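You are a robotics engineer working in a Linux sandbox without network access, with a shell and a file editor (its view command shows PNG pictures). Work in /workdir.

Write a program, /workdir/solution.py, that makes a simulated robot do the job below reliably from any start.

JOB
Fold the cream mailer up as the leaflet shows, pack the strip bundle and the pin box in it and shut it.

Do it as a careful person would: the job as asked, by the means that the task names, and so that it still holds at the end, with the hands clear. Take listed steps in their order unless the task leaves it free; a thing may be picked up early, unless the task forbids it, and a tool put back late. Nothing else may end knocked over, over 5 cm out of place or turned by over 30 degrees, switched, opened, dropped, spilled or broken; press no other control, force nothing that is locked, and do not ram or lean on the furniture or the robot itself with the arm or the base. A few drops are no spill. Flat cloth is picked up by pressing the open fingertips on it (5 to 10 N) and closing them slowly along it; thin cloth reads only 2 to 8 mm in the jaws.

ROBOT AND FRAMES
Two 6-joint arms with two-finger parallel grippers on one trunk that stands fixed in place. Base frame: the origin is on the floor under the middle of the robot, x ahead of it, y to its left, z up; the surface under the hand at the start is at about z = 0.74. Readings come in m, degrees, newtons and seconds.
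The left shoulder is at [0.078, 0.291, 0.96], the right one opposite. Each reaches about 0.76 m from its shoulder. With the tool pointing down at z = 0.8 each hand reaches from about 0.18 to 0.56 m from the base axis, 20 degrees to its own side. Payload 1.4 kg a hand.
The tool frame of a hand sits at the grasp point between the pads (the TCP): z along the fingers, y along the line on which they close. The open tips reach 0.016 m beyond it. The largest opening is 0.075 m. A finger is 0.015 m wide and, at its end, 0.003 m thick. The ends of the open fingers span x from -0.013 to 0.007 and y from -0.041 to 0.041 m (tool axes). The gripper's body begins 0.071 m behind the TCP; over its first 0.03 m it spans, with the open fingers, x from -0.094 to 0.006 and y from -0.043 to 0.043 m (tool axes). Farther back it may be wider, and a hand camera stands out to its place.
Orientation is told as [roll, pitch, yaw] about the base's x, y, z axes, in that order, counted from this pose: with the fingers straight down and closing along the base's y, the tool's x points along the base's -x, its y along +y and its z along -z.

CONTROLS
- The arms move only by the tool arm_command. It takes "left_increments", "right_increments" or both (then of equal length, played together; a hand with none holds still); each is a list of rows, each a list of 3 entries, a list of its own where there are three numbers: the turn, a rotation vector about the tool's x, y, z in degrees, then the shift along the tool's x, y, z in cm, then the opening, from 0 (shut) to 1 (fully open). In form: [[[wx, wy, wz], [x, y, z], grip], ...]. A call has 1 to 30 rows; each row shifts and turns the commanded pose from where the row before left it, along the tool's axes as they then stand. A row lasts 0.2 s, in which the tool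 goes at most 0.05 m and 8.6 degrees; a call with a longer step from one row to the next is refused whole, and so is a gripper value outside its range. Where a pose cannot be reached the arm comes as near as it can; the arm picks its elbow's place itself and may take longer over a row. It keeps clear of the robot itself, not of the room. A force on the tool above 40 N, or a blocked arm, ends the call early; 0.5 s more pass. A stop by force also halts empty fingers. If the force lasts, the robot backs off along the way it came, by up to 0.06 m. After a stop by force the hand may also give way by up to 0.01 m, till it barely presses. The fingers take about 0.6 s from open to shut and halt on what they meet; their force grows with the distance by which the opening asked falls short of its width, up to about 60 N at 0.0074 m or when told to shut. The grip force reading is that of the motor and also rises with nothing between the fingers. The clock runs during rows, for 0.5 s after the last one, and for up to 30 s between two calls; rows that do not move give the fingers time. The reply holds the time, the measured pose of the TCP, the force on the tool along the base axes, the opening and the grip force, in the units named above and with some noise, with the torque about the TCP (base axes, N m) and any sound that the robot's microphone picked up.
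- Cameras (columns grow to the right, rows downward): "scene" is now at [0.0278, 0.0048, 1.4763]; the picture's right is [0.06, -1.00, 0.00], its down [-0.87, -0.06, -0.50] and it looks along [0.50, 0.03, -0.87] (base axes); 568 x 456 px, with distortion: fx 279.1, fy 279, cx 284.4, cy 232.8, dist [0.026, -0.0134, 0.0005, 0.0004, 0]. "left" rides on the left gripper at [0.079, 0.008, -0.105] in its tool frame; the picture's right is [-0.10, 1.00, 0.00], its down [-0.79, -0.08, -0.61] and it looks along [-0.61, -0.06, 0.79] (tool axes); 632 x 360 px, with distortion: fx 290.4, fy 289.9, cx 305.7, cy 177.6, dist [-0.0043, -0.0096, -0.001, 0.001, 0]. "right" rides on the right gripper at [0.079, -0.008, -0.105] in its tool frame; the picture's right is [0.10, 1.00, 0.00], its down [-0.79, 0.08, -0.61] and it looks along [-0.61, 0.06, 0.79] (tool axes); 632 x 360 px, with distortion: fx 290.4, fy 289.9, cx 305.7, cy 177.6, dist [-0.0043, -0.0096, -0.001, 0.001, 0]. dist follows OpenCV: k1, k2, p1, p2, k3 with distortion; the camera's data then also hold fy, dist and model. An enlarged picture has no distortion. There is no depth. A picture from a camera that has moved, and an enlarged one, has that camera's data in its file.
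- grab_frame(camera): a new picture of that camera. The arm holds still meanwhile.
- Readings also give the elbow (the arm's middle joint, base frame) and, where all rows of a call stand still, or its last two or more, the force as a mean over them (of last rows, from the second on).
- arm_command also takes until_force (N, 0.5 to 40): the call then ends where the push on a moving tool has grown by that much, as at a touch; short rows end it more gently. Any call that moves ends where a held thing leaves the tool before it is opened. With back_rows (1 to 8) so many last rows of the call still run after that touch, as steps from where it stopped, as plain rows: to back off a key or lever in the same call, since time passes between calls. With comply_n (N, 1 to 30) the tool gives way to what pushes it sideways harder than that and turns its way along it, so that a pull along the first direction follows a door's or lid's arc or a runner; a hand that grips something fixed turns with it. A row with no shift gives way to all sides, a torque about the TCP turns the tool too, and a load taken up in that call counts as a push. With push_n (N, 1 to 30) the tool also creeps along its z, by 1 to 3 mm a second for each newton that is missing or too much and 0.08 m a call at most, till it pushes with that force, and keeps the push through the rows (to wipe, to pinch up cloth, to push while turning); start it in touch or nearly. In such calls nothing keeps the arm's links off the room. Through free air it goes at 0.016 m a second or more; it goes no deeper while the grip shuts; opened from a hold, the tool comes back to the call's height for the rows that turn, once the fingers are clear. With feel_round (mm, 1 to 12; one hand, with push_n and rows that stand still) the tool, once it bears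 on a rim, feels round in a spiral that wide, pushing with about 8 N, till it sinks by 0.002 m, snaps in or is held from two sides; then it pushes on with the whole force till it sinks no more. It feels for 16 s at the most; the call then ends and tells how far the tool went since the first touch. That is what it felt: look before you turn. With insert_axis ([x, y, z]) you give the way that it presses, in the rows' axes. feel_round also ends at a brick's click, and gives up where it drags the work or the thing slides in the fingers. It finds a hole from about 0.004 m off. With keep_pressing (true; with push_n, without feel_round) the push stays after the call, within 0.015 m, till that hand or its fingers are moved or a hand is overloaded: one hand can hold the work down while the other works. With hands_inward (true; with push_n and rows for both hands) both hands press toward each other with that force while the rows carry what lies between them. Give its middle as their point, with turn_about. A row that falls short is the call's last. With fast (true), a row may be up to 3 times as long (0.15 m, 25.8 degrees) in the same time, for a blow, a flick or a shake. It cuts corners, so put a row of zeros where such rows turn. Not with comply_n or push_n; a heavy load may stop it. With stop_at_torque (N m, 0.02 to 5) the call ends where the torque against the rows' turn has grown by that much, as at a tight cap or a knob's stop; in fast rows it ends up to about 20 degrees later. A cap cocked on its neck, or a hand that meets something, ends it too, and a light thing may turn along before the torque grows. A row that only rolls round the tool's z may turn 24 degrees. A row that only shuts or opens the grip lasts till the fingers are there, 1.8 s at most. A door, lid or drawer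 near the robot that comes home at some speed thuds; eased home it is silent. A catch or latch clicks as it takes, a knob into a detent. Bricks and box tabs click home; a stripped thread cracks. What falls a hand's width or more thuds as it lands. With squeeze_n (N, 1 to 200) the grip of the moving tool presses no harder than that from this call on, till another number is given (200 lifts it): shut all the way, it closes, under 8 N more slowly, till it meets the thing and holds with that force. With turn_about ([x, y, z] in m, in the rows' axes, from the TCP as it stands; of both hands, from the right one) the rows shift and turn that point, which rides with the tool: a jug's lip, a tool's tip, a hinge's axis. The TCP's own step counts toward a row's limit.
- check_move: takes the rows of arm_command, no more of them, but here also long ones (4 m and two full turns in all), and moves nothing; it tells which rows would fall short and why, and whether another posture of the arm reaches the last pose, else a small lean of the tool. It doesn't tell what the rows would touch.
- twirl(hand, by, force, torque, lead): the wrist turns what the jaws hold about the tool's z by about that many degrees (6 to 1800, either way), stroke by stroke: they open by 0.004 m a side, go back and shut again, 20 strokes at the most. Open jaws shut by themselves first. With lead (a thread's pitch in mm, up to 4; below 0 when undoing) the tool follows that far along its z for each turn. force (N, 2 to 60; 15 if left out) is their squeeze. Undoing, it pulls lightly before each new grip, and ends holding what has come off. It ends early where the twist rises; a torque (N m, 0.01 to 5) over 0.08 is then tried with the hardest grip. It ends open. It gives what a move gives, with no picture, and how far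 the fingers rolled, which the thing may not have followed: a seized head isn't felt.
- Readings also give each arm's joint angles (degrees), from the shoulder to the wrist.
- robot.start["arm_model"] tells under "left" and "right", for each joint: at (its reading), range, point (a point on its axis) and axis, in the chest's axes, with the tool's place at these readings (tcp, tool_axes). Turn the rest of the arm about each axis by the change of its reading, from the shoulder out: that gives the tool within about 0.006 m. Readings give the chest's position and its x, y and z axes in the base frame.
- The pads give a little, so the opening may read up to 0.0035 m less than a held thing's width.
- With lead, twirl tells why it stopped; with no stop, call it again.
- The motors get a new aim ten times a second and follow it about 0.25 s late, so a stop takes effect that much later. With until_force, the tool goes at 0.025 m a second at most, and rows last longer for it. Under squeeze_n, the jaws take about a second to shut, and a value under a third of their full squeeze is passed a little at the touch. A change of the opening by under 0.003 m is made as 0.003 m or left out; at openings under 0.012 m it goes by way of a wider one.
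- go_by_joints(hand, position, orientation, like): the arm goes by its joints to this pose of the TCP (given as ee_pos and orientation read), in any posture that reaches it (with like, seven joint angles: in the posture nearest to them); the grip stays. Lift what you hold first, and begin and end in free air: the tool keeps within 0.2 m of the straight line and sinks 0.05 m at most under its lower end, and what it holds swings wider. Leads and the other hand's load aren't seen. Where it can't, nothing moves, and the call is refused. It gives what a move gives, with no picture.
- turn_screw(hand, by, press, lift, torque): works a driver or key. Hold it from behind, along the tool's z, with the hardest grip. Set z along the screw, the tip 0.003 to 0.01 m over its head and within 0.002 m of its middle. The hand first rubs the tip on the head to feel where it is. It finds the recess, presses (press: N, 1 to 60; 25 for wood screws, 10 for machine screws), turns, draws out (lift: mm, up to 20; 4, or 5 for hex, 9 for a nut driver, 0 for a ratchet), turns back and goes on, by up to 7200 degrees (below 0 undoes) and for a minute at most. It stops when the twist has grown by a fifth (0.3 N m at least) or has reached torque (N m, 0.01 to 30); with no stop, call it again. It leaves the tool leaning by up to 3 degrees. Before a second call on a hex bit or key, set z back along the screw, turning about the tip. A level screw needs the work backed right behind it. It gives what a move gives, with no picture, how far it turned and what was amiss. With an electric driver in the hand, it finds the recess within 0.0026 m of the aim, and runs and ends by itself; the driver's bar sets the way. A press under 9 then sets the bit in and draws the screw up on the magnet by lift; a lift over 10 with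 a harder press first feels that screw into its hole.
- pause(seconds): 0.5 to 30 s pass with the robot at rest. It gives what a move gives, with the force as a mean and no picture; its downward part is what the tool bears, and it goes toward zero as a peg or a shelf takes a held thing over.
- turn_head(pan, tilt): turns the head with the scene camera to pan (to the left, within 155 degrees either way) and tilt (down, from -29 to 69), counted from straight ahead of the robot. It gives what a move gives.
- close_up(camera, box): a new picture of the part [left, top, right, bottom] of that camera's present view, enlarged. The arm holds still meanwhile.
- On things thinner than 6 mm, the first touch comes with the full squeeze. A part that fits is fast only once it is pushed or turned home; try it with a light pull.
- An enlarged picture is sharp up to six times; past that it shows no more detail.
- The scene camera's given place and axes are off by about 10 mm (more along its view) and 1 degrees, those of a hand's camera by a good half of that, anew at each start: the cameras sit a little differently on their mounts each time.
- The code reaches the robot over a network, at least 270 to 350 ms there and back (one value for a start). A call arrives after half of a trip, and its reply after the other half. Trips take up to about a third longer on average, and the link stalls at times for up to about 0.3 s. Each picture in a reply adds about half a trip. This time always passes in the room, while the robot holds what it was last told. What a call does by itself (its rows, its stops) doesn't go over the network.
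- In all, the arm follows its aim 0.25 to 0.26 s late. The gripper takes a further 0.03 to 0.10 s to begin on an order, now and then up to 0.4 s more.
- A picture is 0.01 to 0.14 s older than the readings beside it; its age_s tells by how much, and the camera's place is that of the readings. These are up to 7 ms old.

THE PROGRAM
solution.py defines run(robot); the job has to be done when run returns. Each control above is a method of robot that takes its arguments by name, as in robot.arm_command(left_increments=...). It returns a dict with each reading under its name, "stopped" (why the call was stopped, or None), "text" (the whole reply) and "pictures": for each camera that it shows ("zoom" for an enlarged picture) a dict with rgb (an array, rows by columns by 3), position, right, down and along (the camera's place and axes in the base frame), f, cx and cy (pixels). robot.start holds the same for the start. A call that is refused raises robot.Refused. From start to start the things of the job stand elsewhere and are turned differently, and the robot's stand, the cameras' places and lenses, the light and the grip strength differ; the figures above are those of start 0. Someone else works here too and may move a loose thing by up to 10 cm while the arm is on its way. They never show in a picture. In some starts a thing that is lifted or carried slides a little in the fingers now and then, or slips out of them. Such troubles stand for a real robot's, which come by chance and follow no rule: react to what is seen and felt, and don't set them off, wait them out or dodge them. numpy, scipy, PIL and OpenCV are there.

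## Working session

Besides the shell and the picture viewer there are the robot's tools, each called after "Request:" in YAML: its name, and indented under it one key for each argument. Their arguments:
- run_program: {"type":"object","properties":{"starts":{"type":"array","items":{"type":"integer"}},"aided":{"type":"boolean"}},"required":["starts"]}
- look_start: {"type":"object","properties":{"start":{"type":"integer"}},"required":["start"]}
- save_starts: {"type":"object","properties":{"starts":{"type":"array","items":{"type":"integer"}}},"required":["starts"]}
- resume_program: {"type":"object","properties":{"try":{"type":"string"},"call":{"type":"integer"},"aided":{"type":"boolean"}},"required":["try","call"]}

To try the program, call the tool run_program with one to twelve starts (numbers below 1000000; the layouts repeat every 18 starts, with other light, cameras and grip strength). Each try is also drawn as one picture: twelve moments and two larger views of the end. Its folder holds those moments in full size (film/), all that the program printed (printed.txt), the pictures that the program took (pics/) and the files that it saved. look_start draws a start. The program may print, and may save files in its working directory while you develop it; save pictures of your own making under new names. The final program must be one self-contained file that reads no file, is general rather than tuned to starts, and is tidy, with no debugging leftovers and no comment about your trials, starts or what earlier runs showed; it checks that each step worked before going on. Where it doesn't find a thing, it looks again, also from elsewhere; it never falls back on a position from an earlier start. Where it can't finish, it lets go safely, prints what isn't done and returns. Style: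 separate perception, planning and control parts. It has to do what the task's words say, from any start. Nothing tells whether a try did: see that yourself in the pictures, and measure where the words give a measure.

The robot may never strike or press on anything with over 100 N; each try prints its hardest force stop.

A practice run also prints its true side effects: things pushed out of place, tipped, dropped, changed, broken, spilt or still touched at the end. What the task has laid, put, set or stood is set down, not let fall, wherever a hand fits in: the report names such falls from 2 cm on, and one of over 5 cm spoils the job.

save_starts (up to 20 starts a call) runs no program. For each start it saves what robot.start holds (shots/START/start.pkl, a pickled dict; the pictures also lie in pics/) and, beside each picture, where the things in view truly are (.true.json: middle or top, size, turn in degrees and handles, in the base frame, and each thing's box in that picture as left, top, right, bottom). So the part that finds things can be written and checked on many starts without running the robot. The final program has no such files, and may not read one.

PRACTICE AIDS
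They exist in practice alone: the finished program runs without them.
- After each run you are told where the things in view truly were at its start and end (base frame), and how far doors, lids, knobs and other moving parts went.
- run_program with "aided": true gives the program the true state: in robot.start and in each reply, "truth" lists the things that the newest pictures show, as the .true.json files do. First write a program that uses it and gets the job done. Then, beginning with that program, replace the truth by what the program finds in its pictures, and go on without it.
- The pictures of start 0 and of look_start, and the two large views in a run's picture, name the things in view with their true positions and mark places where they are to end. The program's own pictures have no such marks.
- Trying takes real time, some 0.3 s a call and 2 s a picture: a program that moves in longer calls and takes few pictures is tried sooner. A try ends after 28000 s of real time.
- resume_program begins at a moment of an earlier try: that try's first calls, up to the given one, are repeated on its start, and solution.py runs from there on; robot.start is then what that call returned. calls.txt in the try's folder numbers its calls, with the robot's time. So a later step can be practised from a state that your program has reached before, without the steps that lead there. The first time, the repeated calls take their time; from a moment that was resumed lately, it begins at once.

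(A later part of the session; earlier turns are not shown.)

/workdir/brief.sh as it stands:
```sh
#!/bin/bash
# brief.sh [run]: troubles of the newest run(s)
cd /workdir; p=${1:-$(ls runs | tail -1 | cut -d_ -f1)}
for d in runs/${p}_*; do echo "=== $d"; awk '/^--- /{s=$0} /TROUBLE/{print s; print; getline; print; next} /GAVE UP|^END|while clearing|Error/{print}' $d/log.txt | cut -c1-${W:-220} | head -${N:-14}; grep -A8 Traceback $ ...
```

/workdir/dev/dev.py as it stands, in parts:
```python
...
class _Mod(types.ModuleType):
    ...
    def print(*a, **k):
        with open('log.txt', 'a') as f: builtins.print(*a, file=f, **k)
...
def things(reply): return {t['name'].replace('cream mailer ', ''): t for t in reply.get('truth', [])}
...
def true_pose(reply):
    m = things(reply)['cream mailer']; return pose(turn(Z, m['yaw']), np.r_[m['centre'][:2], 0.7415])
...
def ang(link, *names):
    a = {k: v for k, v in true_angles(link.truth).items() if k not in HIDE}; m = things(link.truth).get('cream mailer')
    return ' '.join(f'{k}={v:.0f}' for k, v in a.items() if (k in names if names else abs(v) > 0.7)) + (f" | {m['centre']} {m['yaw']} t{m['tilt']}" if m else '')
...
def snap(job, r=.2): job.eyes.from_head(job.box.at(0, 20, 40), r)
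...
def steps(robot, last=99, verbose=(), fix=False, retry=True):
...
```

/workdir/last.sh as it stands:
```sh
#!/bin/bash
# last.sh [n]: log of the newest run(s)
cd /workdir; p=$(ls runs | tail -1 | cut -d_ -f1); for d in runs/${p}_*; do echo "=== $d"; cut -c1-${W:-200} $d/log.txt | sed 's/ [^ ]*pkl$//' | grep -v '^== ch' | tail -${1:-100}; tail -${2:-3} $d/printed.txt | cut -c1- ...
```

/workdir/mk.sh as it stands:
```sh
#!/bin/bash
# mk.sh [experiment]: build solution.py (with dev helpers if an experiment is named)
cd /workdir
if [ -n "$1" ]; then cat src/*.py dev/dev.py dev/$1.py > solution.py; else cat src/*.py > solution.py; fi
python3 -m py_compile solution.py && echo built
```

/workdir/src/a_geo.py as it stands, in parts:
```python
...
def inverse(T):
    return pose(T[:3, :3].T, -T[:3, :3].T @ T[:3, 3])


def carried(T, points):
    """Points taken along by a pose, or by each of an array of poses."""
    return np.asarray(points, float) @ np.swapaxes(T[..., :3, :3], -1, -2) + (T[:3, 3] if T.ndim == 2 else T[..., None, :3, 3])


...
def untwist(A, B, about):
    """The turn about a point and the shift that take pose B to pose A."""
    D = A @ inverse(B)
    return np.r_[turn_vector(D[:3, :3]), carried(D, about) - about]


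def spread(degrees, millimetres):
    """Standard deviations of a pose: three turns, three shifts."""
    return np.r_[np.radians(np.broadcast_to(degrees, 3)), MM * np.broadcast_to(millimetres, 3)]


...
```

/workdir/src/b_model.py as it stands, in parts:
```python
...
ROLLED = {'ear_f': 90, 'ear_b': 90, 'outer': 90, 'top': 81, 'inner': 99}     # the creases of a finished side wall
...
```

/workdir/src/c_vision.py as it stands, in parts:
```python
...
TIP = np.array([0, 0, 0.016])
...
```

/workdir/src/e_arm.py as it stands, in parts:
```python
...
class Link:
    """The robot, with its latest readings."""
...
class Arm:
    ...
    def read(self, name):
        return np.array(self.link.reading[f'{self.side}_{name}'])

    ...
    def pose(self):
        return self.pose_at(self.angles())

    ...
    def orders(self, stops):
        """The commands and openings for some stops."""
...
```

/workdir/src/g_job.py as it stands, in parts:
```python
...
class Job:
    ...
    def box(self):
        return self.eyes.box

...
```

Request:
run_program:
  starts: [3,7,9,11]
  aided: true

```text
start 3: the program ran to its end; ended at 434 s after 180 calls; force stops 0; side effects: none; picture: runs/073_start3/film.png
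truly, at the start (base frame, m): cream mailer middle [0.464, 0.073, 0.741], turned 5.0 degrees; strip bundle middle [0.38, -0.204, 0.756], turned 105.0 degrees; cream mailer inside top [0.463, 0.077, 0.743], turned 5.0 degrees; pin box middle [0.467, -0.181, 0.756], turned 98.0 degrees; cream mailer left back ear middle [0.341, 0.147, 0.741], turned to 0.0 degrees (shut 90.0, open 0.0); cream mailer left wall top middle [0.308, 0.059, 0.741], turned to 0.0 degrees (shut 90.0, open 0.0); cream mailer left outer wall middle [0.341, 0.062, 0.741], turned to -0.0 degrees (shut 90.0, open 0.0); cream mailer left inner wall middle [0.276, 0.056, 0.741], turned to 0.0 degrees (shut 90.0, open 0.0); cream mailer left lid wing middle [0.345, 0.234, 0.741], turned to 0.0 degrees (shut 90.0, open 0.0); cream mailer left front ear middle [0.357, -0.022, 0.741], turned to -0.0 degrees (shut 90.0, open 0.0); black order tray middle [0.424, -0.195, 0.745], turned 102.0 degrees; cream mailer back wall middle [0.456, 0.159, 0.741], turned to -0.0 degrees (shut 90.0, open 0.0); cream mailer lid middle [0.448, 0.243, 0.741], turned to -0.0 degrees (shut 90.0, open 0.0); cream mailer front wall middle [0.472, -0.012, 0.741], turned to 0.0 degrees (shut 90.0, open 0.0); cream mailer tuck flap middle [0.44, 0.324, 0.741], turned to -0.0 degrees (shut 90.0, open 0.0); cream mailer right back ear middle [0.57, 0.168, 0.741], turned to 0.0 degrees (shut 90.0, open 0.0)
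truly, at the end (base frame, m): cream mailer middle [0.465, -0.345, 0.754], turned -127.0 degrees; strip bundle middle [0.38, -0.204, 0.756], turned 105.0 degrees; cream mailer inside top [0.468, -0.348, 0.755], turned -127.0 degrees; pin box middle [0.467, -0.181, 0.756], turned 97.0 degrees; cream mailer right inner wall middle [0.4, -0.456, 0.819], turned to 52.3 degrees (shut 90.0, open 0.0); cream mailer right wall top middle [0.386, -0.464, 0.792], turned to 31.5 degrees (shut 90.0, open 0.0); cream mailer right front ear middle [0.373, -0.396, 0.801], turned to 76.0 degrees (shut 90.0, open 0.0); cream mailer right outer wall middle [0.398, -0.441, 0.771], turned to 37.1 degrees (shut 90.0, open 0.0); cream mailer right lid wing middle [0.486, -0.492, 0.845], turned to 1.4 degrees (shut 90.0, open 0.0); cream mailer right back ear middle [0.447, -0.446, 0.778], turned to 86.9 degrees (shut 90.0, open 0.0); cream mailer front wall middle [0.412, -0.306, 0.794], turned to 55.7 degrees (shut 90.0, open 0.0); cream mailer tuck flap middle [0.576, -0.429, 0.917], turned to 0.3 degrees (shut 90.0, open 0.0); cream mailer lid middle [0.549, -0.409, 0.844], turned to 2.5 degrees (shut 90.0, open 0.0); cream mailer back wall middle [0.52, -0.387, 0.768], turned to 75.3 degrees (shut 90.0, open 0.0); cream mailer left front ear middle [0.481, -0.214, 0.793], turned to 0.2 degrees (shut 90.0, open 0.0)
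truly, parts that move: cream mailer left back ear turns from 90 (shut) to 0 (open) degrees: 0 at the start, -17.7 to 10.3 on the way, -5.8 at the end; cream mailer left wall top turns from 90 (shut) to 0 (open) degrees: 0 at the start, 0 to 4.2 on the way, 1.2 at the end; cream mailer left outer wall turns from 90 (shut) to 0 (open) degrees: -0 at the start, -0 to 2.7 on the way, 0.1 at the end; cream mailer left inner wall turns from 90 (shut) to 0 (open) degrees: 0 at the start, 0 to 0.5 on the way, 0.5 at the end; cream mailer left lid wing turns from 90 (shut) to 0 (open) degrees: 0 at the start, -0.2 to 0 on the way, -0.2 at the end; cream mailer left front ear turns from 90 (shut) to 0 (open) degrees: -0 at the start, -0 to 0.2 on the way, 0.2 at the end; cream mailer back wall turns from 90 (shut) to 0 (open) degrees: -0 at the start, -0 to 144.1 on the way, 75.3 at the end; cream mailer lid turns from 90 (shut) to 0 (open) degrees: -0 at the start, -0.6 to 16.2 on the way, 2.5 at the end

start 7: the program ran to its end; ended at 780 s after 302 calls; force stops 0; side effects: none; picture: runs/073_start7/film.png
truly, at the start (base frame, m): cream mailer middle [0.429, 0.177, 0.741], turned -87.0 degrees; strip bundle middle [0.494, -0.152, 0.756], turned -78.0 degrees; cream mailer inside top [0.433, 0.177, 0.743], turned -87.0 degrees; pin box middle [0.405, -0.17, 0.756], turned -85.0 degrees; cream mailer left inner wall middle [0.419, 0.365, 0.741], turned to 0.0 degrees (shut 90.0, open 0.0); cream mailer left front ear middle [0.338, 0.287, 0.741], turned to -0.0 degrees (shut 90.0, open 0.0); cream mailer left wall top middle [0.42, 0.332, 0.741], turned to 0.0 degrees (shut 90.0, open 0.0); cream mailer left outer wall middle [0.422,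 0.3, 0.741], turned to -0.0 degrees (shut 90.0, open 0.0); cream mailer left back ear middle [0.507, 0.296, 0.741], turned to 0.0 degrees (shut 90.0, open 0.0); cream mailer front wall middle [0.343, 0.172, 0.741], turned to 0.0 degrees (shut 90.0, open 0.0); black order tray middle [0.449, -0.159, 0.745], turned -81.0 degrees
truly, at the end (base frame, m): cream mailer middle [0.394, 0.202, 0.741], turned -96.0 degrees; cream mailer left wall top middle [0.404, 0.292, 0.801], turned to 83.2 degrees (shut 90.0, open 0.0); cream mailer left front ear middle [0.372, 0.295, 0.77], turned to 89.5 degrees (shut 90.0, open 0.0); cream mailer left outer wall middle [0.404, 0.295, 0.771], turned to 89.6 degrees (shut 90.0, open 0.0); cream mailer left inner wall middle [0.404, 0.288, 0.772], turned to 96.0 degrees (shut 90.0, open 0.0); cream mailer left lid wing middle [0.404, 0.283, 0.777], turned to 92.8 degrees (shut 90.0, open 0.0); cream mailer front wall middle [0.337, 0.209, 0.771], turned to 89.4 degrees (shut 90.0, open 0.0); cream mailer tuck flap middle [0.341, 0.208, 0.77], turned to 88.1 degrees (shut 90.0, open 0.0); cream mailer lid middle [0.395, 0.202, 0.798], turned to 91.5 degrees (shut 90.0, open 0.0)
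truly, parts that move: cream mailer left inner wall turns from 90 (shut) to 0 (open) degrees: 0 at the start, 0 to 110.3 on the way, 96 at the end; cream mailer left front ear turns from 90 (shut) to 0 (open) degrees: -0 at the start, -0 to 167.9 on the way, 89.5 at the end; cream mailer left wall top turns from 90 (shut) to 0 (open) degrees: 0 at the start, -0.2 to 97.5 on the way, 83.2 at the end; cream mailer left outer wall turns from 90 (shut) to 0 (open) degrees: -0 at the start, -0 to 90.3 on the way, 89.6 at the end; cream mailer left back ear turns from 90 (shut) to 0 (open) degrees: 0 at the start, -18.5 to 158.7 on the way, 89.5 at the end; cream mailer front wall turns from 90 (shut) to 0 (open) degrees: 0 at the start, 0 to 100.1 on the way, 89.4 at the end; cream mailer right front ear turns from 90 (shut) to 0 (open) degrees: -0 at the start, -0 to 166.2 on the way, 89.5 at the end; cream mailer back wall turns from 90 (shut) to 0 (open) degrees: -0 at the start, -0 to 144.5 on the way, 90.9 at the end

start 9: the program ran to its end; ended at 598 s after 224 calls; force stops 0; side effects: none; picture: runs/073_start9/film.png
truly, at the start (base frame, m): cream mailer middle [0.446, 0.044, 0.741], turned -14.0 degrees; strip bundle middle [0.518, -0.251, 0.756], turned -41.0 degrees; cream mailer inside top [0.447, 0.048, 0.743], turned -14.0 degrees; pin box middle [0.459, -0.319, 0.756], turned -48.0 degrees; cream mailer left lid wing middle [0.387, 0.235, 0.741], turned to 0.0 degrees (shut 90.0, open 0.0); cream mailer tuck flap middle [0.507, 0.288, 0.741], turned to -0.0 degrees (shut 90.0, open 0.0); cream mailer left back ear middle [0.355, 0.154, 0.741], turned to 0.0 degrees (shut 90.0, open 0.0); cream mailer lid middle [0.487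, 0.209, 0.741], turned to -0.0 degrees (shut 90.0, open 0.0); cream mailer left inner wall middle [0.263, 0.09, 0.741], turned to 0.0 degrees (shut 90.0, open 0.0); cream mailer left wall top middle [0.295, 0.082, 0.741], turned to 0.0 degrees (shut 90.0, open 0.0); cream mailer back wall middle [0.467, 0.128, 0.741], turned to -0.0 degrees (shut 90.0, open 0.0); cream mailer left outer wall middle [0.327, 0.074, 0.741], turned to -0.0 degrees (shut 90.0, open 0.0); black order tray middle [0.487, -0.283, 0.745], turned -44.0 degrees; cream mailer right lid wing middle [0.588, 0.185, 0.741], turned to 0.0 degrees (shut 90.0, open 0.0)
truly, at the end (base frame, m): cream mailer middle [0.393, 0.228, 0.741], turned -77.0 degrees; strip bundle middle [0.518, -0.251, 0.756], turned -41.0 degrees; cream mailer inside top [0.397, 0.229, 0.743], turned -77.0 degrees; pin box middle [0.459, -0.319, 0.756], turned -48.0 degrees; cream mailer left inner wall middle [0.352, 0.411, 0.743], turned to 0.3 degrees (shut 90.0, open 0.0); cream mailer left front ear middle [0.293, 0.323, 0.761], turned to 0.2 degrees (shut 90.0, open 0.0); cream mailer left lid wing middle [0.443, 0.346, 0.855], turned to -0.4 degrees (shut 90.0, open 0.0); cream mailer left wall top middle [0.359, 0.38, 0.742], turned to 0.8 degrees (shut 90.0, open 0.0); cream mailer left outer wall middle [0.366, 0.348, 0.742], turned to 0.3 degrees (shut 90.0, open 0.0); cream mailer left back ear middle [0.431, 0.354, 0.769], turned to -7.3 degrees (shut 90.0, open 0.0); cream mailer tuck flap middle [0.477, 0.247, 0.934], turned to 0.6 degrees (shut 90.0, open 0.0); cream mailer front wall middle [0.317, 0.211, 0.762], turned to 44.5 degrees (shut 90.0, open 0.0); cream mailer lid middle [0.466, 0.244, 0.854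], turned to 2.6 degrees (shut 90.0, open 0.0); cream mailer back wall middle [0.453, 0.241, 0.771], turned to 79.4 degrees (shut 90.0, open 0.0); black order tray middle [0.487, -0.283, 0.745], turned -44.0 degrees
truly, parts that move: cream mailer left lid wing turns from 90 (shut) to 0 (open) degrees: 0 at the start, -0.4 to 0.1 on the way, -0.4 at the end; cream mailer tuck flap turns from 90 (shut) to 0 (open) degrees: -0 at the start, -0 to 1.4 on the way, 0.6 at the end; cream mailer left back ear turns from 90 (shut) to 0 (open) degrees: 0 at the start, -19.7 to 10.8 on the way, -7.3 at the end; cream mailer lid turns from 90 (shut) to 0 (open) degrees: -0 at the start, -0.6 to 16.4 on the way, 2.6 at the end; cream mailer left inner wall turns from 90 (shut) to 0 (open) degrees: 0 at the start, -0.1 to 0.4 on the way, 0.3 at the end; cream mailer left wall top turns from 90 (shut) to 0 (open) degrees: 0 at the start, 0 to 4.7 on the way, 0.8 at the end; cream mailer back wall turns from 90 (shut) to 0 (open) degrees: -0 at the start, -0 to 144.9 on the way, 79.4 at the end; cream mailer left outer wall turns from 90 (shut) to 0 (open) degrees: -0 at the start, -0.2 to 2.7 on the way, 0.3 at the end

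start 11: the program ran to its end; ended at 549 s after 224 calls; force stops 0; side effects: kit box front is still touched; kit strips is still touched; picture: runs/073_start11/film.png
truly, at the start (base frame, m): cream mailer middle [0.47, 0.144, 0.741], turned -21.0 degrees; strip bundle middle [0.501, -0.158, 0.756], turned -35.0 degrees; cream mailer inside top [0.472, 0.148, 0.743], turned -21.0 degrees; pin box middle [0.449, -0.232, 0.756], turned -42.0 degrees; black order tray middle [0.473, -0.194, 0.745], turned -38.0 degrees; cream mailer left lid wing middle [0.435, 0.341, 0.741], turned to 0.0 degrees (shut 90.0, open 0.0); cream mailer front wall middle [0.439, 0.064, 0.741], turned to 0.0 degrees (shut 90.0, open 0.0); cream mailer left back ear middle [0.394, 0.265, 0.741], turned to 0.0 degrees (shut 90.0, open 0.0); cream mailer right front ear middle [0.547, 0.024, 0.741], turned to -0.0 degrees (shut 90.0, open 0.0); cream mailer tuck flap middle [0.561, 0.379, 0.741], turned to -0.0 degrees (shut 90.0, open 0.0); cream mailer left front ear middle [0.333, 0.107, 0.741], turned to -0.0 degrees (shut 90.0, open 0.0); cream mailer lid middle [0.532, 0.303, 0.741], turned to -0.0 degrees (shut 90.0, open 0.0); cream mailer left inner wall middle [0.295, 0.212, 0.741], turned to -0.0 degrees (shut 90.0, open 0.0); cream mailer left wall top middle [0.325, 0.2, 0.741], turned to -0.0 degrees (shut 90.0, open 0.0); cream mailer left outer wall middle [0.356, 0.189, 0.741], turned to -0.0 degrees (shut 90.0, open 0.0); cream mailer back wall middle [0.501, 0.225, 0.741], turned to -0.0 degrees (shut 90.0, open 0.0)
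truly, at the end (base frame, m): cream mailer middle [0.188, -0.497, 0.961], turned 111.0 degrees; strip bundle middle [0.162, -0.522, 0.976], turned -69.0 degrees; pin box middle [0.212, -0.535, 0.942], turned -69.0 degrees; cream mailer front wall middle [0.252, -0.485, 0.978], turned to 82.8 degrees (shut 90.0, open 0.0); cream mailer back wall middle [0.145, -0.535, 0.991], turned to 85.1 degrees (shut 90.0, open 0.0); cream mailer right inner wall middle [0.172, -0.444, 1.034], turned to 100.1 degrees (shut 90.0, open 0.0); cream mailer right front ear middle [0.203, -0.426, 1.032], turned to 89.8 degrees (shut 90.0, open 0.0); cream mailer right wall top middle [0.18, -0.454, 1.06], turned to 79.0 degrees (shut 90.0, open 0.0); cream mailer right outer wall middle [0.169, -0.438, 1.037], turned to 89.6 degrees (shut 90.0, open 0.0); cream mailer left inner wall middle [0.224, -0.578, 0.939], turned to 98.3 degrees (shut 90.0, open 0.0); cream mailer left front ear middle [0.257, -0.566, 0.933], turned to 89.8 degrees (shut 90.0, open 0.0); cream mailer left wall top middle [0.234, -0.595, 0.96], turned to 80.9 degrees (shut 90.0, open 0.0); cream mailer right back ear middle [0.14, -0.455, 1.039], turned to 89.5 degrees (shut 90.0, open 0.0); cream mailer left outer wall middle [0.226, -0.583, 0.934], turned to 89.6 degrees (shut 90.0, open 0.0); cream mailer left back ear middle [0.194, -0.595, 0.939], turned to 89.5 degrees (shut 90.0, open 0.0); cream mailer lid middle [0.164, -0.578, 1.061], turned to -0.5 degrees (shut 90.0, open 0.0)
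truly, parts that move: cream mailer left lid wing turns from 90 (shut) to 0 (open) degrees: 0 at the start, -0.4 to 0 on the way, -0.3 at the end; cream mailer front wall turns from 90 (shut) to 0 (open) degrees: 0 at the start, 0 to 102.9 on the way, 82.8 at the end; cream mailer left back ear turns from 90 (shut) to 0 (open) degrees: 0 at the start, -19.8 to 161.1 on the way, 89.5 at the end; cream mailer right front ear turns from 90 (shut) to 0 (open) degrees: -0 at the start, -0 to 161.8 on the way, 89.8 at the end; cream mailer tuck flap turns from 90 (shut) to 0 (open) degrees: -0 at the start, -0 to 1.1 on the way, 0.7 at the end; cream mailer left front ear turns from 90 (shut) to 0 (open) degrees: -0 at the start, -0 to 168.2 on the way, 89.8 at the end; cream mailer lid turns from 90 (shut) to 0 (open) degrees: -0 at the start, -0.7 to 16.5 on the way, -0.5 at the end; cream mailer left inner wall turns from 90 (shut) to 0 (open) degrees: -0 at the start, -0 to 106.6 on the way, 98.3 at the end
```

```bash
cd /workdir; ./brief.sh
```

```text
=== runs/073_start11
--- 11 pack the pin box  t=491
TROUBLE the mailer is not to be made out ['attempt:1898', 'pack:1821', 'look:1418']
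     front=83 back=85 ear_f+=90 ear_b+=90 outer+=90 top+=79 inner+=100 ear_f-=90 ear_b-=90 outer-=90 top-=81 inner-=98 | [0.19, -0.498, 0.961] 112.0 t34 [0.0748, 0.0716]
--- 11 pack the pin box  t=491
TROUBLE the mailer is not to be made out ['attempt:1897', 'look:1418']
     front=83 back=85 ear_f+=90 ear_b+=90 outer+=90 top+=79 inner+=100 ear_f-=90 ear_b-=90 outer-=90 top-=81 inner-=98 | [0.189, -0.498, 0.961] 112.0 t34 [0.0748, 0.0716]
--- 11 pack the pin box  t=491
TROUBLE the mailer is not to be made out ['attempt:1897', 'look:1418']
     front=83 back=85 ear_f+=90 ear_b+=90 outer+=90 top+=79 inner+=100 ear_f-=90 ear_b-=90 outer-=90 top-=81 inner-=98 | [0.189, -0.498, 0.961] 111.0 t34 [0.0748, 0.0716]
--- 11 pack the pin box  t=491
TROUBLE the mailer is not to be made out ['attempt:1897', 'look:1418']
     front=83 back=85 ear_f+=90 ear_b+=90 outer+=90 top+=79 inner+=100 ear_f-=90 ear_b-=90 outer-=90 top-=81 inner-=98 | [0.189, -0.497, 0.961] 111.0 t34 [0.0748, 0.0716]
--- 11 pack the pin box  t=491
TROUBLE the mailer is not to be made out ['attempt:1897', 'look:1418']
=== runs/073_start3
--- 3 calibrate the right arm  t=77
TROUBLE the right camera does not make out the mailer ['attempt:1898', 'calibrate:1599']
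      | [0.456, 0.181, 0.742] -13.0 t0 [0.0721, 0.075]
--- 7 roll the right wall  t=319
TROUBLE the right hand does not hold the side wall ['attempt:1898', 'roll_side:1742', 'seat_side:1762', 'gripped:1529']
     front=88 back=86 lid=3 ear_f+=98 ear_b+=116 outer+=59 top+=41 inner+=78 wing+=1 top-=1 | [0.393, 0.224, 0.742] -80.0 t1 [0.002, 0.0]
--- 7 roll the right wall  t=319
TROUBLE the mailer is not to be made out ['attempt:1897', 'look:1418']
     front=56 back=75 lid=2 ear_f+=76 ear_b+=87 outer+=37 top+=32 inner+=52 wing+=1 | [0.465, -0.345, 0.754] -127.0 t13 [0.0748, 0.0746]
--- 7 roll the right wall  t=319
TROUBLE the mailer is not to be made out ['attempt:1897', 'look:1418']
     front=56 back=75 lid=2 ear_f+=76 ear_b+=87 outer+=37 top+=32 inner+=52 wing+=1 | [0.465, -0.345, 0.754] -127.0 t13 [0.0748, 0.0746]
--- 7 roll the right wall  t=319
TROUBLE the mailer is not to be made out ['attempt:1897', 'look:1418']
=== runs/073_start7
--- 3 calibrate the right arm  t=93
TROUBLE the right camera does not make out the mailer ['attempt:1898', 'calibrate:1599']
      | [0.449, 0.192, 0.742] -17.0 t0 [0.0719, 0.075]
--- 15 shut the lid  t=706
TROUBLE the lid does not stay shut ['attempt:1898', 'shut_lid:1865']
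     front=89 lid=91 tuck=88 ear_f-=90 ear_b-=90 outer-=90 top-=83 inner-=96 wing-=93 | [0.394, 0.202, 0.741] -96.0 t0 [0.075, 0.075]
END front=89 lid=92 tuck=88 ear_f-=90 ear_b-=90 outer-=90 top-=83 inner-=96 wing-=93 | [0.394, 0.202, 0.741] -96.0 t0 779.3
=== runs/073_start9
--- 3 calibrate the right arm  t=83
TROUBLE the right camera does not make out the mailer ['attempt:1898', 'calibrate:1599']
      | [0.451, 0.19, 0.742] -12.0 t0 [0.072, 0.075]
--- 7 roll the right wall  t=357
TROUBLE the right hand does not hold the side wall ['attempt:1898', 'roll_side:1742', 'seat_side:1762', 'gripped:1529']
     front=90 back=85 ear_f+=89 ear_b+=81 outer+=1 top+=50 inner+=82 wing+=1 ear_b-=-7 top-=1 | [0.382, 0.241, 0.743] -80.0 t1 [0.0021, 0.0055]
--- 7 roll the right wall  t=357
TROUBLE the right hand does not hold the side wall ['attempt:1898', 'roll_side:1742', 'seat_side:1752', 'gripped:1529']
     front=88 back=84 ear_f+=91 ear_b+=88 outer+=11 top+=68 inner+=109 wing+=1 ear_b-=-7 top-=1 | [0.395, 0.24, 0.743] -79.0 t1 [0.0021, 0.0021]
--- 7 roll the right wall  t=357
TROUBLE the left hand does not hold the front wall ['attempt:1898', 'roll_side:1732', 'fold_ears:1697', 'steady:1672', 'take_front:1542', 'take:1537', 'gripped:1529']
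     front=44 back=80 lid=3 ear_f+=94 ear_b+=90 outer+=17 ear_b-=-7 top-=1 | [0.394, 0.228, 0.741] -78.0 t0 [0.0, 0.075]
--- 7 roll the right wall  t=357
TROUBLE the left arm does not reach ['attempt:1898', 'roll_side:1732', 'fold_ears:1697', 'steady:1672', 'take_front:1542', 'take:1535', 'approach:1500', 'go:1486']
```

View /workdir/runs/073_start7/film.png

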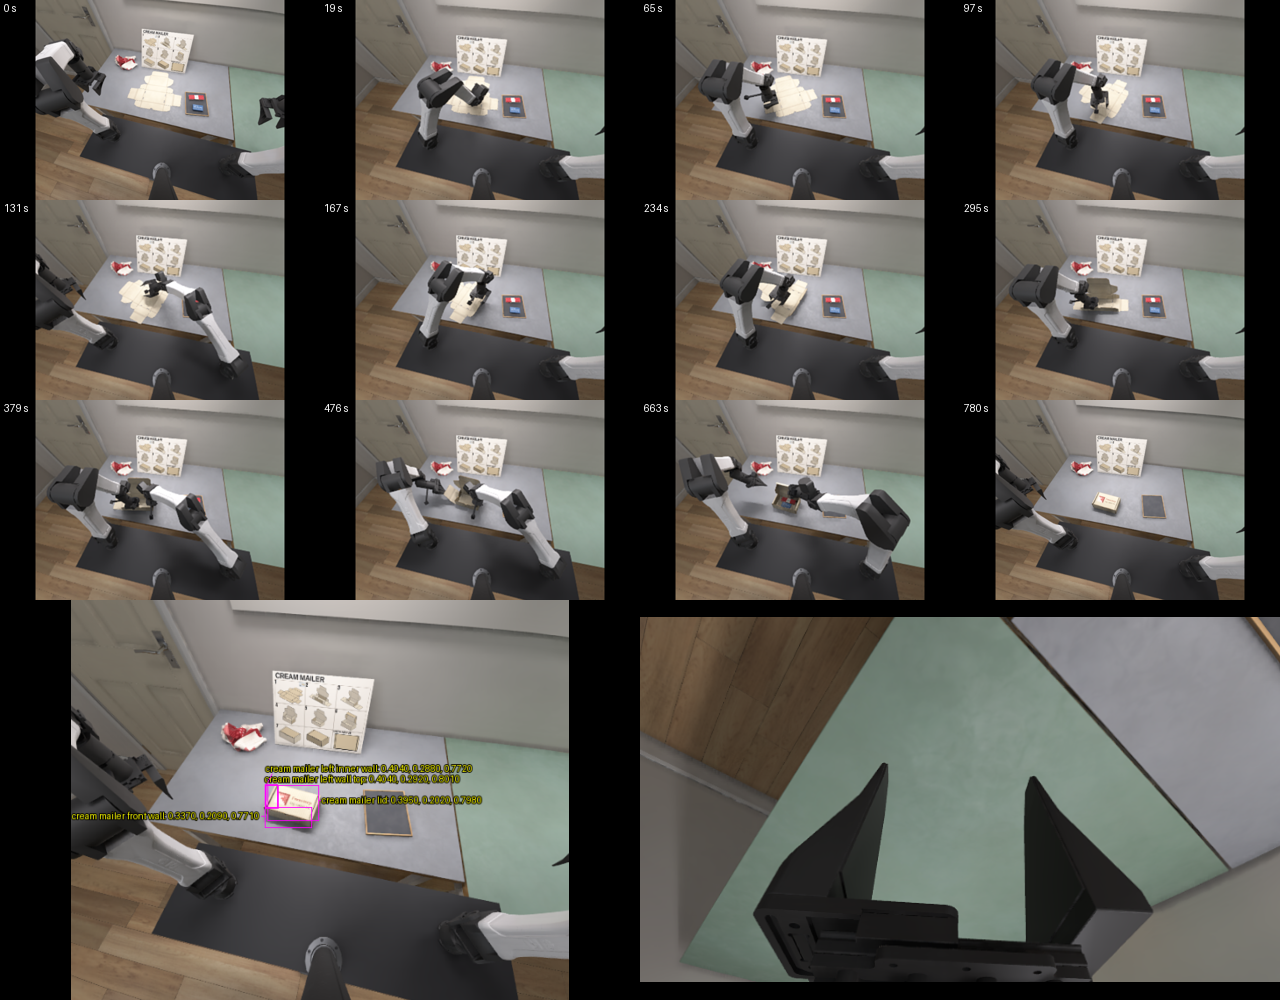

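```bash
cd /workdir; grep -v '^== ch' runs/073_start7/log.txt | cut -c1-150 | sed 's/ ear_f+=90 ear_b+=90 outer+=90//; s/ ear_f-=90 ear_b-=90 outer-=90//' | grep -v ' miss '
```

```text
--- 0 find the mailer and the things to pack  t=0
survey [(336, 363)] [  0.43   0.18 -85.98] front 0.244 [(4, 1, 0, -1), (3, 2, 0, 0)]
--- 1 calibrate the left arm  t=10
 21  look - 340/365 moved 0 err [ 0.  -0.1 -0.1]  | 
   cal left [-0.8 -0.4  0.8 -0.8 -0.2 -3. ] [ 0.1 -0.1  0.2  2.8 -5.5  0.2]
--- 2 slide the blank within reach  t=43
     place [0.45, 0.2, -12.0] 0 strain 0
 25  look l 319/333 137/160 moved 3 err [0.  0.5 2. ]  | 
 30  look l 288/299 138/153 moved 19 err [ 0.3 -1.5  2.6]  | 
 33  look l 290/300 136/153 moved 1 err [ 0.1 -0.8  2.2]  | 
 38  look l 241/259 141/150 moved 18 err [ 0.  -2.4  1.2]  | 
 41  look l 251/264 153/157 moved 1 err [ 0.2 -2.   0.8]  | 
 45  look l 242/256 138/141 moved 13 err [ 0.  -2.6 -0.2]  | 
--- 3 calibrate the right arm  t=93
   cal right [0. 0. 0. 0. 0. 0.] [0. 0. 0. 0. 0. 0.]
calibrate the right arm: the right camera does not make out the mailer
TROUBLE the right camera does not make out the mailer ['attempt:1898', 'calibrate:1599']
      | [0.449, 0.192, 0.742] -17.0 t0 [0.0719, 0.075]
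 51  look - 331/348 moved 2 err [-0.1 -1.3  0.1]  | 
 68  look - 324/341 moved 1 err [-0.1 -0.7  0.2]  | 
   cal right [ 1.4  1.1 -0.7  2.8  3.8 -0.1] [-0.7 -0.6  0.3 19.3 -0.8  2. ]
--- 4 raise the front wall  t=142
     place [0.45, 0.2, -12.0] 0 strain 0
 72  look l 110/114 96/97 moved 2 err [ 0.  -0.4 -1. ] front=0(0) | 
 80  look l 123/131 129/131 moved 2 err [-0.1 -0.2 -0.3] front=28(28) | 
 88  look l 125/133 105/126 moved 3 err [ 0.2 -1.1  0.6] front=55(56) | 
--- 5 raise the back wall  t=190
     place [0.45, 0.2, -12.0] 0 strain 0
 92  look l 293/309 200/205 moved 3 err [-0.1 -0.2  0.8] back=0(-0) | 
100  look l 229/247 124/154 moved 3 err [-0.7 -1.2  1.6] back=21(22) | 
108  look l 222/240 114/133 moved 4 err [ 0.1 -0.6  2.4] back=27(28) | 
111  look l 330/350 172/297 moved 5 err [ 0.2 -4.6  2. ] back=29(28) | 
119  look l 302/347 242/351 moved 9 err [ 0.2  3.7 -1.9] back=85(85) | tuck=-8(1)
--- 6 fold the right ears in  t=275
123  look l 175/229 211/252 moved 3 err [ 0.2  1.8 -0.3] front=54(54) | 
     place [0.385, 0.25, -80.0] 0 strain 0
127  look - 257/330 moved 6 err [0.5 0.4 0.7]  | 
131  look r 258/335 79/96 moved 5 err [ 0.1  1.2 -0.9] ear_b+=-6(-7) back=83(82) | 
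136  look r 264/335 173/205 moved 5 err [0.  1.3 0.9] ear_b+=90(91) back=68(67) | 
139  look r 254/321 233/275 moved 4 err [-0.  -0.8  1.4] ear_f+=-1(0) front=89(90) | 
144  look r 294/351 194/283 moved 3 err [-0.   0.8  0.7] ear_f+=97(98) front=89(90) | 
--- 7 roll the right wall  t=348
150  look r 306/372 248/327 moved 1 err [-0.2  0.8  0.8]  | 
     place [0.385, 0.24, -80.0] 0 strain 0
   # 161 heard: click, click
--- 8 fold the left ears in  t=398
     place [0.415, 0.2, -95.0] 0 strain 0
168  look - 266/330 moved 6 err [-0.2  0.9  1.1]  | 
172  look l 261/330 71/90 moved 3 err [-0.6  0.8 -0.5] ear_b-=-7(-6) back=88(nan) | 
177  look l 262/332 132/180 moved 3 err [-0.1  1.1 -0.2] ear_b-=93(92) back=88(nan) | 
180  look l 247/318 181/248 moved 2 err [0.1 0.  0. ] ear_f-=-1(0) front=88(89) | 
185  look l 260/322 185/276 moved 4 err [-0.1  0.8 -2. ] ear_f-=98(99) front=88(89) | 
--- 9 roll the left wall  t=465
189  look l 269/336 222/300 moved 3 err [ 0.3  0.6 -0.8]  | 
   # 197 heard: click, click
--- 10 pack the strip bundle  t=496
203  find strip bundle 1 [  0.5   -0.15 102.  ] (-1, 0, 0, -1)
     place [0.385, 0.145, -98.0] 0 strain 0
205  look - 236/325 moved 8 err [-0.4  1.6  0.8]  | 
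209  find strip bundle 1 [  0.5   -0.15 103.  ] (-2, -5, 0, 0)
214  look - 294/379 moved 2 err [-0.4  3.3  1.4]  | 
218  look - 297/386 moved 10 err [-0.   0.9  2.2]  | 
219  find strip bundle 1 [  0.43   0.14 -96.36] (4, 2, -3, 2)
--- 11 pack the pin box  t=553
221  find pin box 1 [ 0.42 -0.17 95.  ] (0, 1, 0, -1)
     place [0.385, 0.145, -98.0] 0 strain 0
223  find pin box 1 [ 0.42 -0.17 95.  ] (0, -2, 0, -1)
228  look - 290/370 moved 2 err [-0.1  2.9  1.7]  | 
233  look - 293/380 moved 9 err [-0.6  2.   1.3]  | 
235  find pin box 2 [  0.39   0.15 -98.03] (1, 3, -3, 2)
--- 12 fold the tuck flap  t=594
239  look l 247/338 153/225 moved 1 err [-0.5  2.5  0.8]  | 
     place [0.402, 0.2, -95.374] 13 strain 4
242  look - 252/338 moved 5 err [0.1 5.1 1.4]  | 
246  look r 255/341 97/137 moved 5 err [-0.9  2.5  0.8] lid=1(-0) tuck=-0(-2) | 
--- 13 fold the left wing  t=633
256  look l 245/321 102/138 moved 3 err [-0.5  1.9 -0.3] wing-=-0(-0) lid=0(-2) | 
261  look l 238/318 121/163 moved 4 err [-0.6  1.4 -1.4] wing-=92(93) lid=0(-2) | 
--- 14 fold the right wing  t=666
266  look l 244/333 150/229 moved 4 err [-0.6  2.8  0.7] lid=3(-1) tuck=45(50) | 
271  look r 269/361 135/196 moved 7 err [-0.4 -0.9 -5.7] wing+=-1(1) lid=1(-1) | 
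276  look r 276/369 115/129 moved 6 err [-0.2  1.1 -1.4] wing+=90(90) lid=1(-2) | 
--- 15 shut the lid  t=706
282  look l 322/427 125/139 moved 1 err [-0.2  0.1 -1.8] lid=1(-1) tuck=47(48) | 
289  look - 206/307 moved 5 err [-0.7  1.6  1.2] lid=82(91) tuck=78(88) | 
shut the lid: the lid does not stay shut
TROUBLE the lid does not stay shut ['attempt:1898', 'shut_lid:1865']
     front=89 lid=91 tuck=88 top-=83 inner-=96 wing-=93 | [0.394, 0.202, 0.741] -96.0 t0 [0.075, 0.075]
293  look - 186/303 moved 1 err [-0.7  2.5  1.9] lid=70(91) tuck=98(88) | 
296  look l 152/243 40/97 moved 1 err [-0.7  1.8  2.7]  | lid=70(91) tuck=98(88)
301  look - 203/302 moved 1 err [-0.7  2.7  2. ] lid=93(92) tuck=80(88) | 
END front=89 lid=92 tuck=88 top-=83 inner-=96 wing-=93 | [0.394, 0.202, 0.741] -96.0 t0 779.3
```

```bash
cd /workdir; for s in 3 9; do echo == $s; grep -v '^== ch' runs/073_start$s/log.txt | cut -c1-150 | awk '/^--- 6/{p=1} p' | head -18; done; echo; grep -v '^== ch' runs/073_start11/log.txt | cut -c1-150 | awk '/^--- 10/{p=1} p' | head -16; grep -n "== check" runs/073_start{3,9,11}/log.txt | sed 's/ [^ ]*pkl$//; s/runs.073_//; s/.log.txt:[0-9]*:== checkpoint//' | tr '\n' ';'
```

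```text
== 3
--- 6 fold the right ears in  t=249
116  look l 187/236 193/219 moved 5 err [-0.3  0.4 -0.7] front=56(55) | 
     place [0.385, 0.25, -80.0] 0 strain 0
120  look - 304/330 moved 9 err [-0.6  4.3 -0. ]  | 
124  look r 310/329 62/81 moved 8 err [ 0.2  0.1 -1.4] ear_b+=-5(-6) back=83(82) | 
129  look r 314/335 156/186 moved 4 err [0.1 0.3 1.2] ear_b+=91(91) back=70(69) | 
132  look r 305/321 236/270 moved 3 err [ 0.2 -1.5  1.1] ear_f+=-1(-0) front=90(90) | 
137  look r 338/352 182/274 moved 3 err [0.  0.8 0.9] ear_f+=94(94) front=90(90) | 
--- 7 roll the right wall  t=319
143  look r 338/354 248/304 moved 4 err [-0.1  3.2  0.5]  | 
     place [0.385, 0.24, -80.0] 0 strain 0
roll the right wall: the right hand does not hold the side wall
TROUBLE the right hand does not hold the side wall ['attempt:1898', 'roll_side:1742', 'seat_side:1762', 'gripped:1529']
     front=88 back=86 lid=3 ear_f+=98 ear_b+=116 outer+=59 top+=41 inner+=78 wing+=1 top-=1 | [0.393, 0.224, 0.742] -80.0 t1 [0.002, 0.0]
   # 161 right hand out of reach, approached as far as the arm can: row 1 (row 1: the arm can't take that pose from this posture; short by 0.0 m and 4
roll the right wall: the mailer is not to be made out
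TROUBLE the mailer is not to be made out ['attempt:1897', 'look:1418']
     front=56 back=75 lid=2 ear_f+=76 ear_b+=87 outer+=37 top+=32 inner+=52 wing+=1 | [0.465, -0.345, 0.754] -127.0 t13 [0.0748, 0.0746]
== 9
--- 6 fold the right ears in  t=284
125  look l 170/237 233/300 moved 1 err [-0.3  0.   1.4] front=56(55) | 
     place [0.385, 0.25, -80.0] 0 strain 0
129  look - 283/328 moved 8 err [0.1 2.8 0.6]  | 
133  look r 294/328 70/91 moved 7 err [ 0.1  0.7 -0.8] ear_b+=-6(-8) back=83(82) | 
138  look r 283/329 168/198 moved 3 err [ 0.1 -1.2  0.2] ear_b+=92(92) back=71(71) | 
141  look r 272/318 235/267 moved 3 err [ 0.2 -1.5 -0.4] ear_f+=-1(0) front=90(90) | 
146  look r 312/347 214/291 moved 3 err [-0.2 -1.1  0.8] ear_f+=96(97) front=90(90) | 
--- 7 roll the right wall  t=357
152  look r 316/354 245/317 moved 3 err [-0.3 -0.2 -1.6]  | 
     place [0.385, 0.238, -80.003] 0 strain 0
roll the right wall: the right hand does not hold the side wall
TROUBLE the right hand does not hold the side wall ['attempt:1898', 'roll_side:1742', 'seat_side:1762', 'gripped:1529']
     front=90 back=85 ear_f+=89 ear_b+=81 outer+=1 top+=50 inner+=82 wing+=1 ear_b-=-7 top-=1 | [0.382, 0.241, 0.743] -80.0 t1 [0.0021, 0.0055]
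173  look - 492/536 moved 30 err [ 0.5  3.9 -0.9] outer+=18(nan) front=55(56) back=83(83) ear_b+=82(nan) ear_f+=96(96) | 
177  look l 435/480 182/215 moved 5 err [ 0.3  1.6 -2.1] front=55(56) | 
     place [0.385, 0.25, -80.0] 0 strain 0
181  look - 335/389 moved 9 err [0.7 2.1 0.4]  | 

--- 10 pack the strip bundle  t=435
175  find strip bundle 1 [  0.5   -0.15 147.  ] (1, 2, 0, 2)
     place [0.385, 0.145, -98.0] 0 strain 0
177  look - 272/328 moved 23 err [ 0.   1.8 -0.4]  | 
181  find strip bundle 1 [  0.5   -0.16 145.  ] (1, -4, 0, 0)
186  look - 320/370 moved 3 err [0.2 4.7 0.3]  | 
190  look - 333/382 moved 12 err [-0.   1.2  0.5]  | 
191  find strip bundle 1 [  0.45   0.14 -96.58] (2, 0, -3, 1)
--- 11 pack the pin box  t=491
193  find pin box 1 [  0.44  -0.22 139.  ] (1, 3, 0, 1)
     place [0.385, 0.145, -98.0] 0 strain 0
195  find pin box 1 [  0.45  -0.23 139.  ] (5, -7, 0, 1)
200  look - 317/369 moved 3 err [0.  3.3 0.4]  | 
pack the pin box: the mailer is not to be made out
TROUBLE the mailer is not to be made out ['attempt:1898', 'pack:1821', 'look:1418']
     front=83 back=85 ear_f+=90 ear_b+=90 outer+=90 top+=79 inner+=100 ear_f-=90 ear_b-=90 outer-=90 top-=81 inner-=98 | [0.19, -0.498, 0.961] 112.0 t
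start3 0: call 6;start3 1: call 23;start3 2: call 39;start3 3: call 62;start3 4: call 82;start3 5: call 113;start3 6: call 138;start9 0: call 6;start9 1: call 23;start9 2: call 40;start9 3: call 63;start9 4: call 91;start9 5: call 122;start9 6: call 147;start11 0: call 6;start11 1: call 22;start11 2: call 23;start11 3: call 40;start11 4: call 60;start11 5: call 91;start11 6: call 116;start11 7: call 136;start11 8: call 158;start11 9: call 172;start11 10: call 192;
```

```bash
cd /workdir; cat >> dev/dev.py <<'E'
_drive = Link.drive
CHUNK = [0, None, ()]
def _chunked(self, orders, **kw):
    n, job, names = CHUNK
    if not n or sys._getframe(1).f_code.co_name == 'swing': return _drive(self, orders, **kw)
    total = len(next(iter(orders.values()))[0])
    for i in range(0, total, n):
        _drive(self, {a: (q[i:i + n], w[i:i + n]) for a, (q, w) in orders.items()}, **kw)
        t = things(self.truth); B = job.eyes.G @ true_pose(self.truth) if 'cream mailer' in t else job.box.T
        tips = ' '.join(f'{a.side[0]}{(carried(inverse(B) @ a.pose(), TIP) * 1000).round().astype(int)} w{a.read("width") * 1000:.0f} F{(B[:3, :3].T @ a.read("wrist_force")).round().astype(int)}' for a in self.arms if a in orders)
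        print(f'{self.n:3d}', tips, ang(self, *names).split('|')[0], 'box', (untwist(B, job.box.T, B[:3, 3]) / spread(1, 1))[2:5].round().astype(int), 't', t.get('cream mailer', {}).get('tilt'))
Link.drive = _chunked
def chunk(job, n, *names): CHUNK[:] = n, job, names
E
cat > dev/x2.py <<'E'
_sh = Job.shovel
def _sh2(self, side):
    s = '+-'[side < 0]
    chunk(self, 3, 'front', 'back', *[n + s for n in ROLLED]); _sh(self, side); snap(self)
Job.shovel = _sh2
_seat = Job.seat_side
def _seat2(self, side):
    snap(self); chunk(self, 0); _seat(self, side)
Job.seat_side = _seat2
def run(robot):
    steps(robot, 7, retry=False)
E
./mk.sh x2
```

```text
built
```

Request:
resume_program:
  try: "073_start9"
  call: 147
  aided: true

```text
start 9: the program ran to its end; ended at 412 s after 31 calls; force stops 0; side effects: kit box front is still touched; kit box right side is still touched; kit box right inner is still touched; picture: runs/074_start9/film.png
truly, at the start (base frame, m): cream mailer middle [0.446, 0.044, 0.741], turned -14.0 degrees; strip bundle middle [0.518, -0.251, 0.756], turned -41.0 degrees; cream mailer inside top [0.447, 0.048, 0.743], turned -14.0 degrees; pin box middle [0.459, -0.319, 0.756], turned -48.0 degrees; cream mailer left lid wing middle [0.387, 0.235, 0.741], turned to 0.0 degrees (shut 90.0, open 0.0); cream mailer tuck flap middle [0.507, 0.288, 0.741], turned to -0.0 degrees (shut 90.0, open 0.0); cream mailer left back ear middle [0.355, 0.154, 0.741], turned to 0.0 degrees (shut 90.0, open 0.0); cream mailer lid middle [0.487, 0.209, 0.741], turned to -0.0 degrees (shut 90.0, open 0.0); cream mailer left inner wall middle [0.263, 0.09, 0.741], turned to 0.0 degrees (shut 90.0, open 0.0); cream mailer left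 wall top middle [0.295, 0.082, 0.741], turned to 0.0 degrees (shut 90.0, open 0.0); cream mailer back wall middle [0.467, 0.128, 0.741], turned to -0.0 degrees (shut 90.0, open 0.0); cream mailer left outer wall middle [0.327, 0.074, 0.741], turned to -0.0 degrees (shut 90.0, open 0.0); black order tray middle [0.487, -0.283, 0.745], turned -44.0 degrees; cream mailer right lid wing middle [0.588, 0.185, 0.741], turned to 0.0 degrees (shut 90.0, open 0.0)
truly, at the end (base frame, m): cream mailer middle [0.385, 0.243, 0.743], turned -79.0 degrees; strip bundle middle [0.518, -0.251, 0.756], turned -41.0 degrees; cream mailer inside top [0.389, 0.244, 0.745], turned -79.0 degrees; pin box middle [0.459, -0.319, 0.756], turned -48.0 degrees; cream mailer right front ear middle [0.371, 0.148, 0.77], turned to 89.9 degrees (shut 90.0, open 0.0); cream mailer right inner wall middle [0.402, 0.158, 0.773], turned to 101.4 degrees (shut 90.0, open 0.0); cream mailer right outer wall middle [0.403, 0.152, 0.771], turned to 90.4 degrees (shut 90.0, open 0.0); cream mailer right wall top middle [0.403, 0.155, 0.801], turned to 79.0 degrees (shut 90.0, open 0.0); cream mailer left front ear middle [0.307, 0.345, 0.773], turned to 0.3 degrees (shut 90.0, open 0.0); cream mailer front wall middle [0.329, 0.232, 0.772], turned to 88.7 degrees (shut 90.0, open 0.0); cream mailer right back ear middle [0.435, 0.161, 0.771], turned to 89.9 degrees (shut 90.0, open 0.0); cream mailer left outer wall middle [0.361, 0.364, 0.746], turned to 0.6 degrees (shut 90.0, open 0.0); cream mailer right lid wing middle [0.462, 0.151, 0.856], turned to 1.4 degrees (shut 90.0, open 0.0); cream mailer left wall top middle [0.355, 0.396, 0.747], turned to 1.2 degrees (shut 90.0, open 0.0); cream mailer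 back wall middle [0.442, 0.254, 0.773], turned to 88.0 degrees (shut 90.0, open 0.0); cream mailer left back ear middle [0.423, 0.367, 0.773], turned to -7.4 degrees (shut 90.0, open 0.0)
truly, parts that move: cream mailer left lid wing turns from 90 (shut) to 0 (open) degrees: 0 at the start, -0.4 to 0.1 on the way, -0.4 at the end; cream mailer tuck flap turns from 90 (shut) to 0 (open) degrees: -0 at the start, -0 to 1.4 on the way, 0.8 at the end; cream mailer left back ear turns from 90 (shut) to 0 (open) degrees: 0 at the start, -19.7 to 10.8 on the way, -7.4 at the end; cream mailer lid turns from 90 (shut) to 0 (open) degrees: -0 at the start, -0.6 to 16.4 on the way, 3.2 at the end; cream mailer left inner wall turns from 90 (shut) to 0 (open) degrees: 0 at the start, -0.1 to 0.5 on the way, 0.5 at the end; cream mailer left wall top turns from 90 (shut) to 0 (open) degrees: 0 at the start, 0 to 4.9 on the way, 1.2 at the end; cream mailer back wall turns from 90 (shut) to 0 (open) degrees: -0 at the start, -0 to 144.9 on the way, 88 at the end; cream mailer left outer wall turns from 90 (shut) to 0 (open) degrees: -0 at the start, -0 to 2.7 on the way, 0.6 at the end
```

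```bash
cd /workdir; W=190 ./last.sh 70
```

```text
=== runs/074_start9
resumed from /workdir/states/357.1_0.3112_0.2971_0.7752_0.3741_0.0970_0.7989.pkl 0.0006
--- 7 roll the right wall  t=357
  5  look r 312/354 242/315 moved 3 err [-0.3 -0.4 -1.6]  | 
  6 l[-52 -58  20] w2 F[ 1  1 -2] front=90 back=85 ear_f+=97 top+=0 inner+=-0  box [0 1 2] t 2
  7 l[-54 -57  29] w2 F[ 3 -1  4] front=90 back=85 ear_f+=97 top+=0 inner+=-0  box [0 0 3] t 8
  8 r[245 -55  43] w4 F[ 3 -4  3] front=90 back=85 ear_f+=97 outer+=0 top+=0 inner+=-0  box [0 0 4] t 8
  9 r[227 -44  26] w4 F[ 1 -3  3] front=90 back=85 ear_f+=97 outer+=0 top+=0 inner+=-0  box [0 0 4] t 8
 10 r[210 -34   9] w4 F[ 2 -3  1] front=90 back=85 ear_f+=97 outer+=0 top+=0 inner+=-0  box [0 0 4] t 8
 11 l[-54 -56  28] w2 F[-2  2 -2] r[195 -30  39] w4 F[ 1  2 -5] front=87 back=84 ear_f+=97 ear_b+=92 outer+=12 top+=7 inner+=6  box [1 4 5] t 5
 12 l[-52 -57  25] w2 F[-1  1 -1] r[184 -28  54] w4 F[ 1 -1 -2] front=86 back=83 ear_f+=97 ear_b+=92 outer+=26 top+=9 inner+=8  box [1 5 4] t 3
     place [0.385, 0.238, -80.003] 0 strain 0
 13 l[-51 -57  25] w2 F[-2  3 -1] r[167 -25  76] w4 F[ 1  2 -3] front=85 back=81 ear_f+=97 ear_b+=92 outer+=42 top+=8 inner+=7  box [2 7 6] t 4
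 14 l[-53 -58  23] w2 F[-1  4  2] front=86 back=81 ear_f+=97 ear_b+=92 outer+=44 top+=7 inner+=6  box [2 7 5] t 2
 16 r[149 -24  87] w4 F[ 3 -2 -2] front=86 back=81 ear_f+=97 ear_b+=92 outer+=55 top+=7 inner+=6  box [2 6 5] t 2
 17 r[129 -25  97] w4 F[ 1 -2  0] front=86 back=81 ear_f+=97 ear_b+=92 outer+=68 top+=7 inner+=6  box [2 6 5] t 2
 18 r[108 -25 102] w6 F[ 4 -5  0] front=86 back=81 ear_f+=97 ear_b+=92 outer+=81 top+=6 inner+=6  box [2 6 5] t 2
 19 r[ 94 -24  94] w22 F[ 4 -5  2] front=86 back=81 ear_f+=97 ear_b+=92 outer+=91 top+=8 inner+=6  box [2 6 5] t 2
 20 r[ 85 -23  83] w42 F[ 6 -6  4] front=87 back=81 ear_f+=97 ear_b+=92 outer+=91 top+=23 inner+=13  box [2 6 6] t 2
 21 r[ 78 -24  74] w50 F[ 4 -4  3] front=87 back=81 ear_f+=97 ear_b+=92 outer+=91 top+=41 inner+=13  box [2 6 7] t 1
 22 r[ 75 -25  62] w53 F[ 5 -5  4] front=88 back=81 ear_f+=97 ear_b+=92 outer+=90 top+=62 inner+=13  box [2 6 8] t 1
 23 r[ 78 -24  49] w50 F[ 3 -4  4] front=88 back=82 ear_f+=97 ear_b+=94 outer+=88 top+=82 inner+=17  box [2 5 8] t 1
 24 r[ 84 -25  31] w45 F[ 3 -5  3] front=88 back=82 ear_f+=95 ear_b+=91 outer+=89 top+=81 inner+=56  box [2 5 8] t 1
 25 r[ 88 -23  20] w21 F[ 6 -7  3] front=88 back=83 ear_f+=90 ear_b+=89 outer+=89 top+=82 inner+=83  box [1 5 8] t 1
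   # 28 heard: click, click
END front=89 back=88 ear_f+=90 ear_b+=90 outer+=90 top+=79 inner+=101 wing+=1 ear_b-=-7 top-=1 | [0.385, 0.243, 0.743] -79.0 t1 412.2
```

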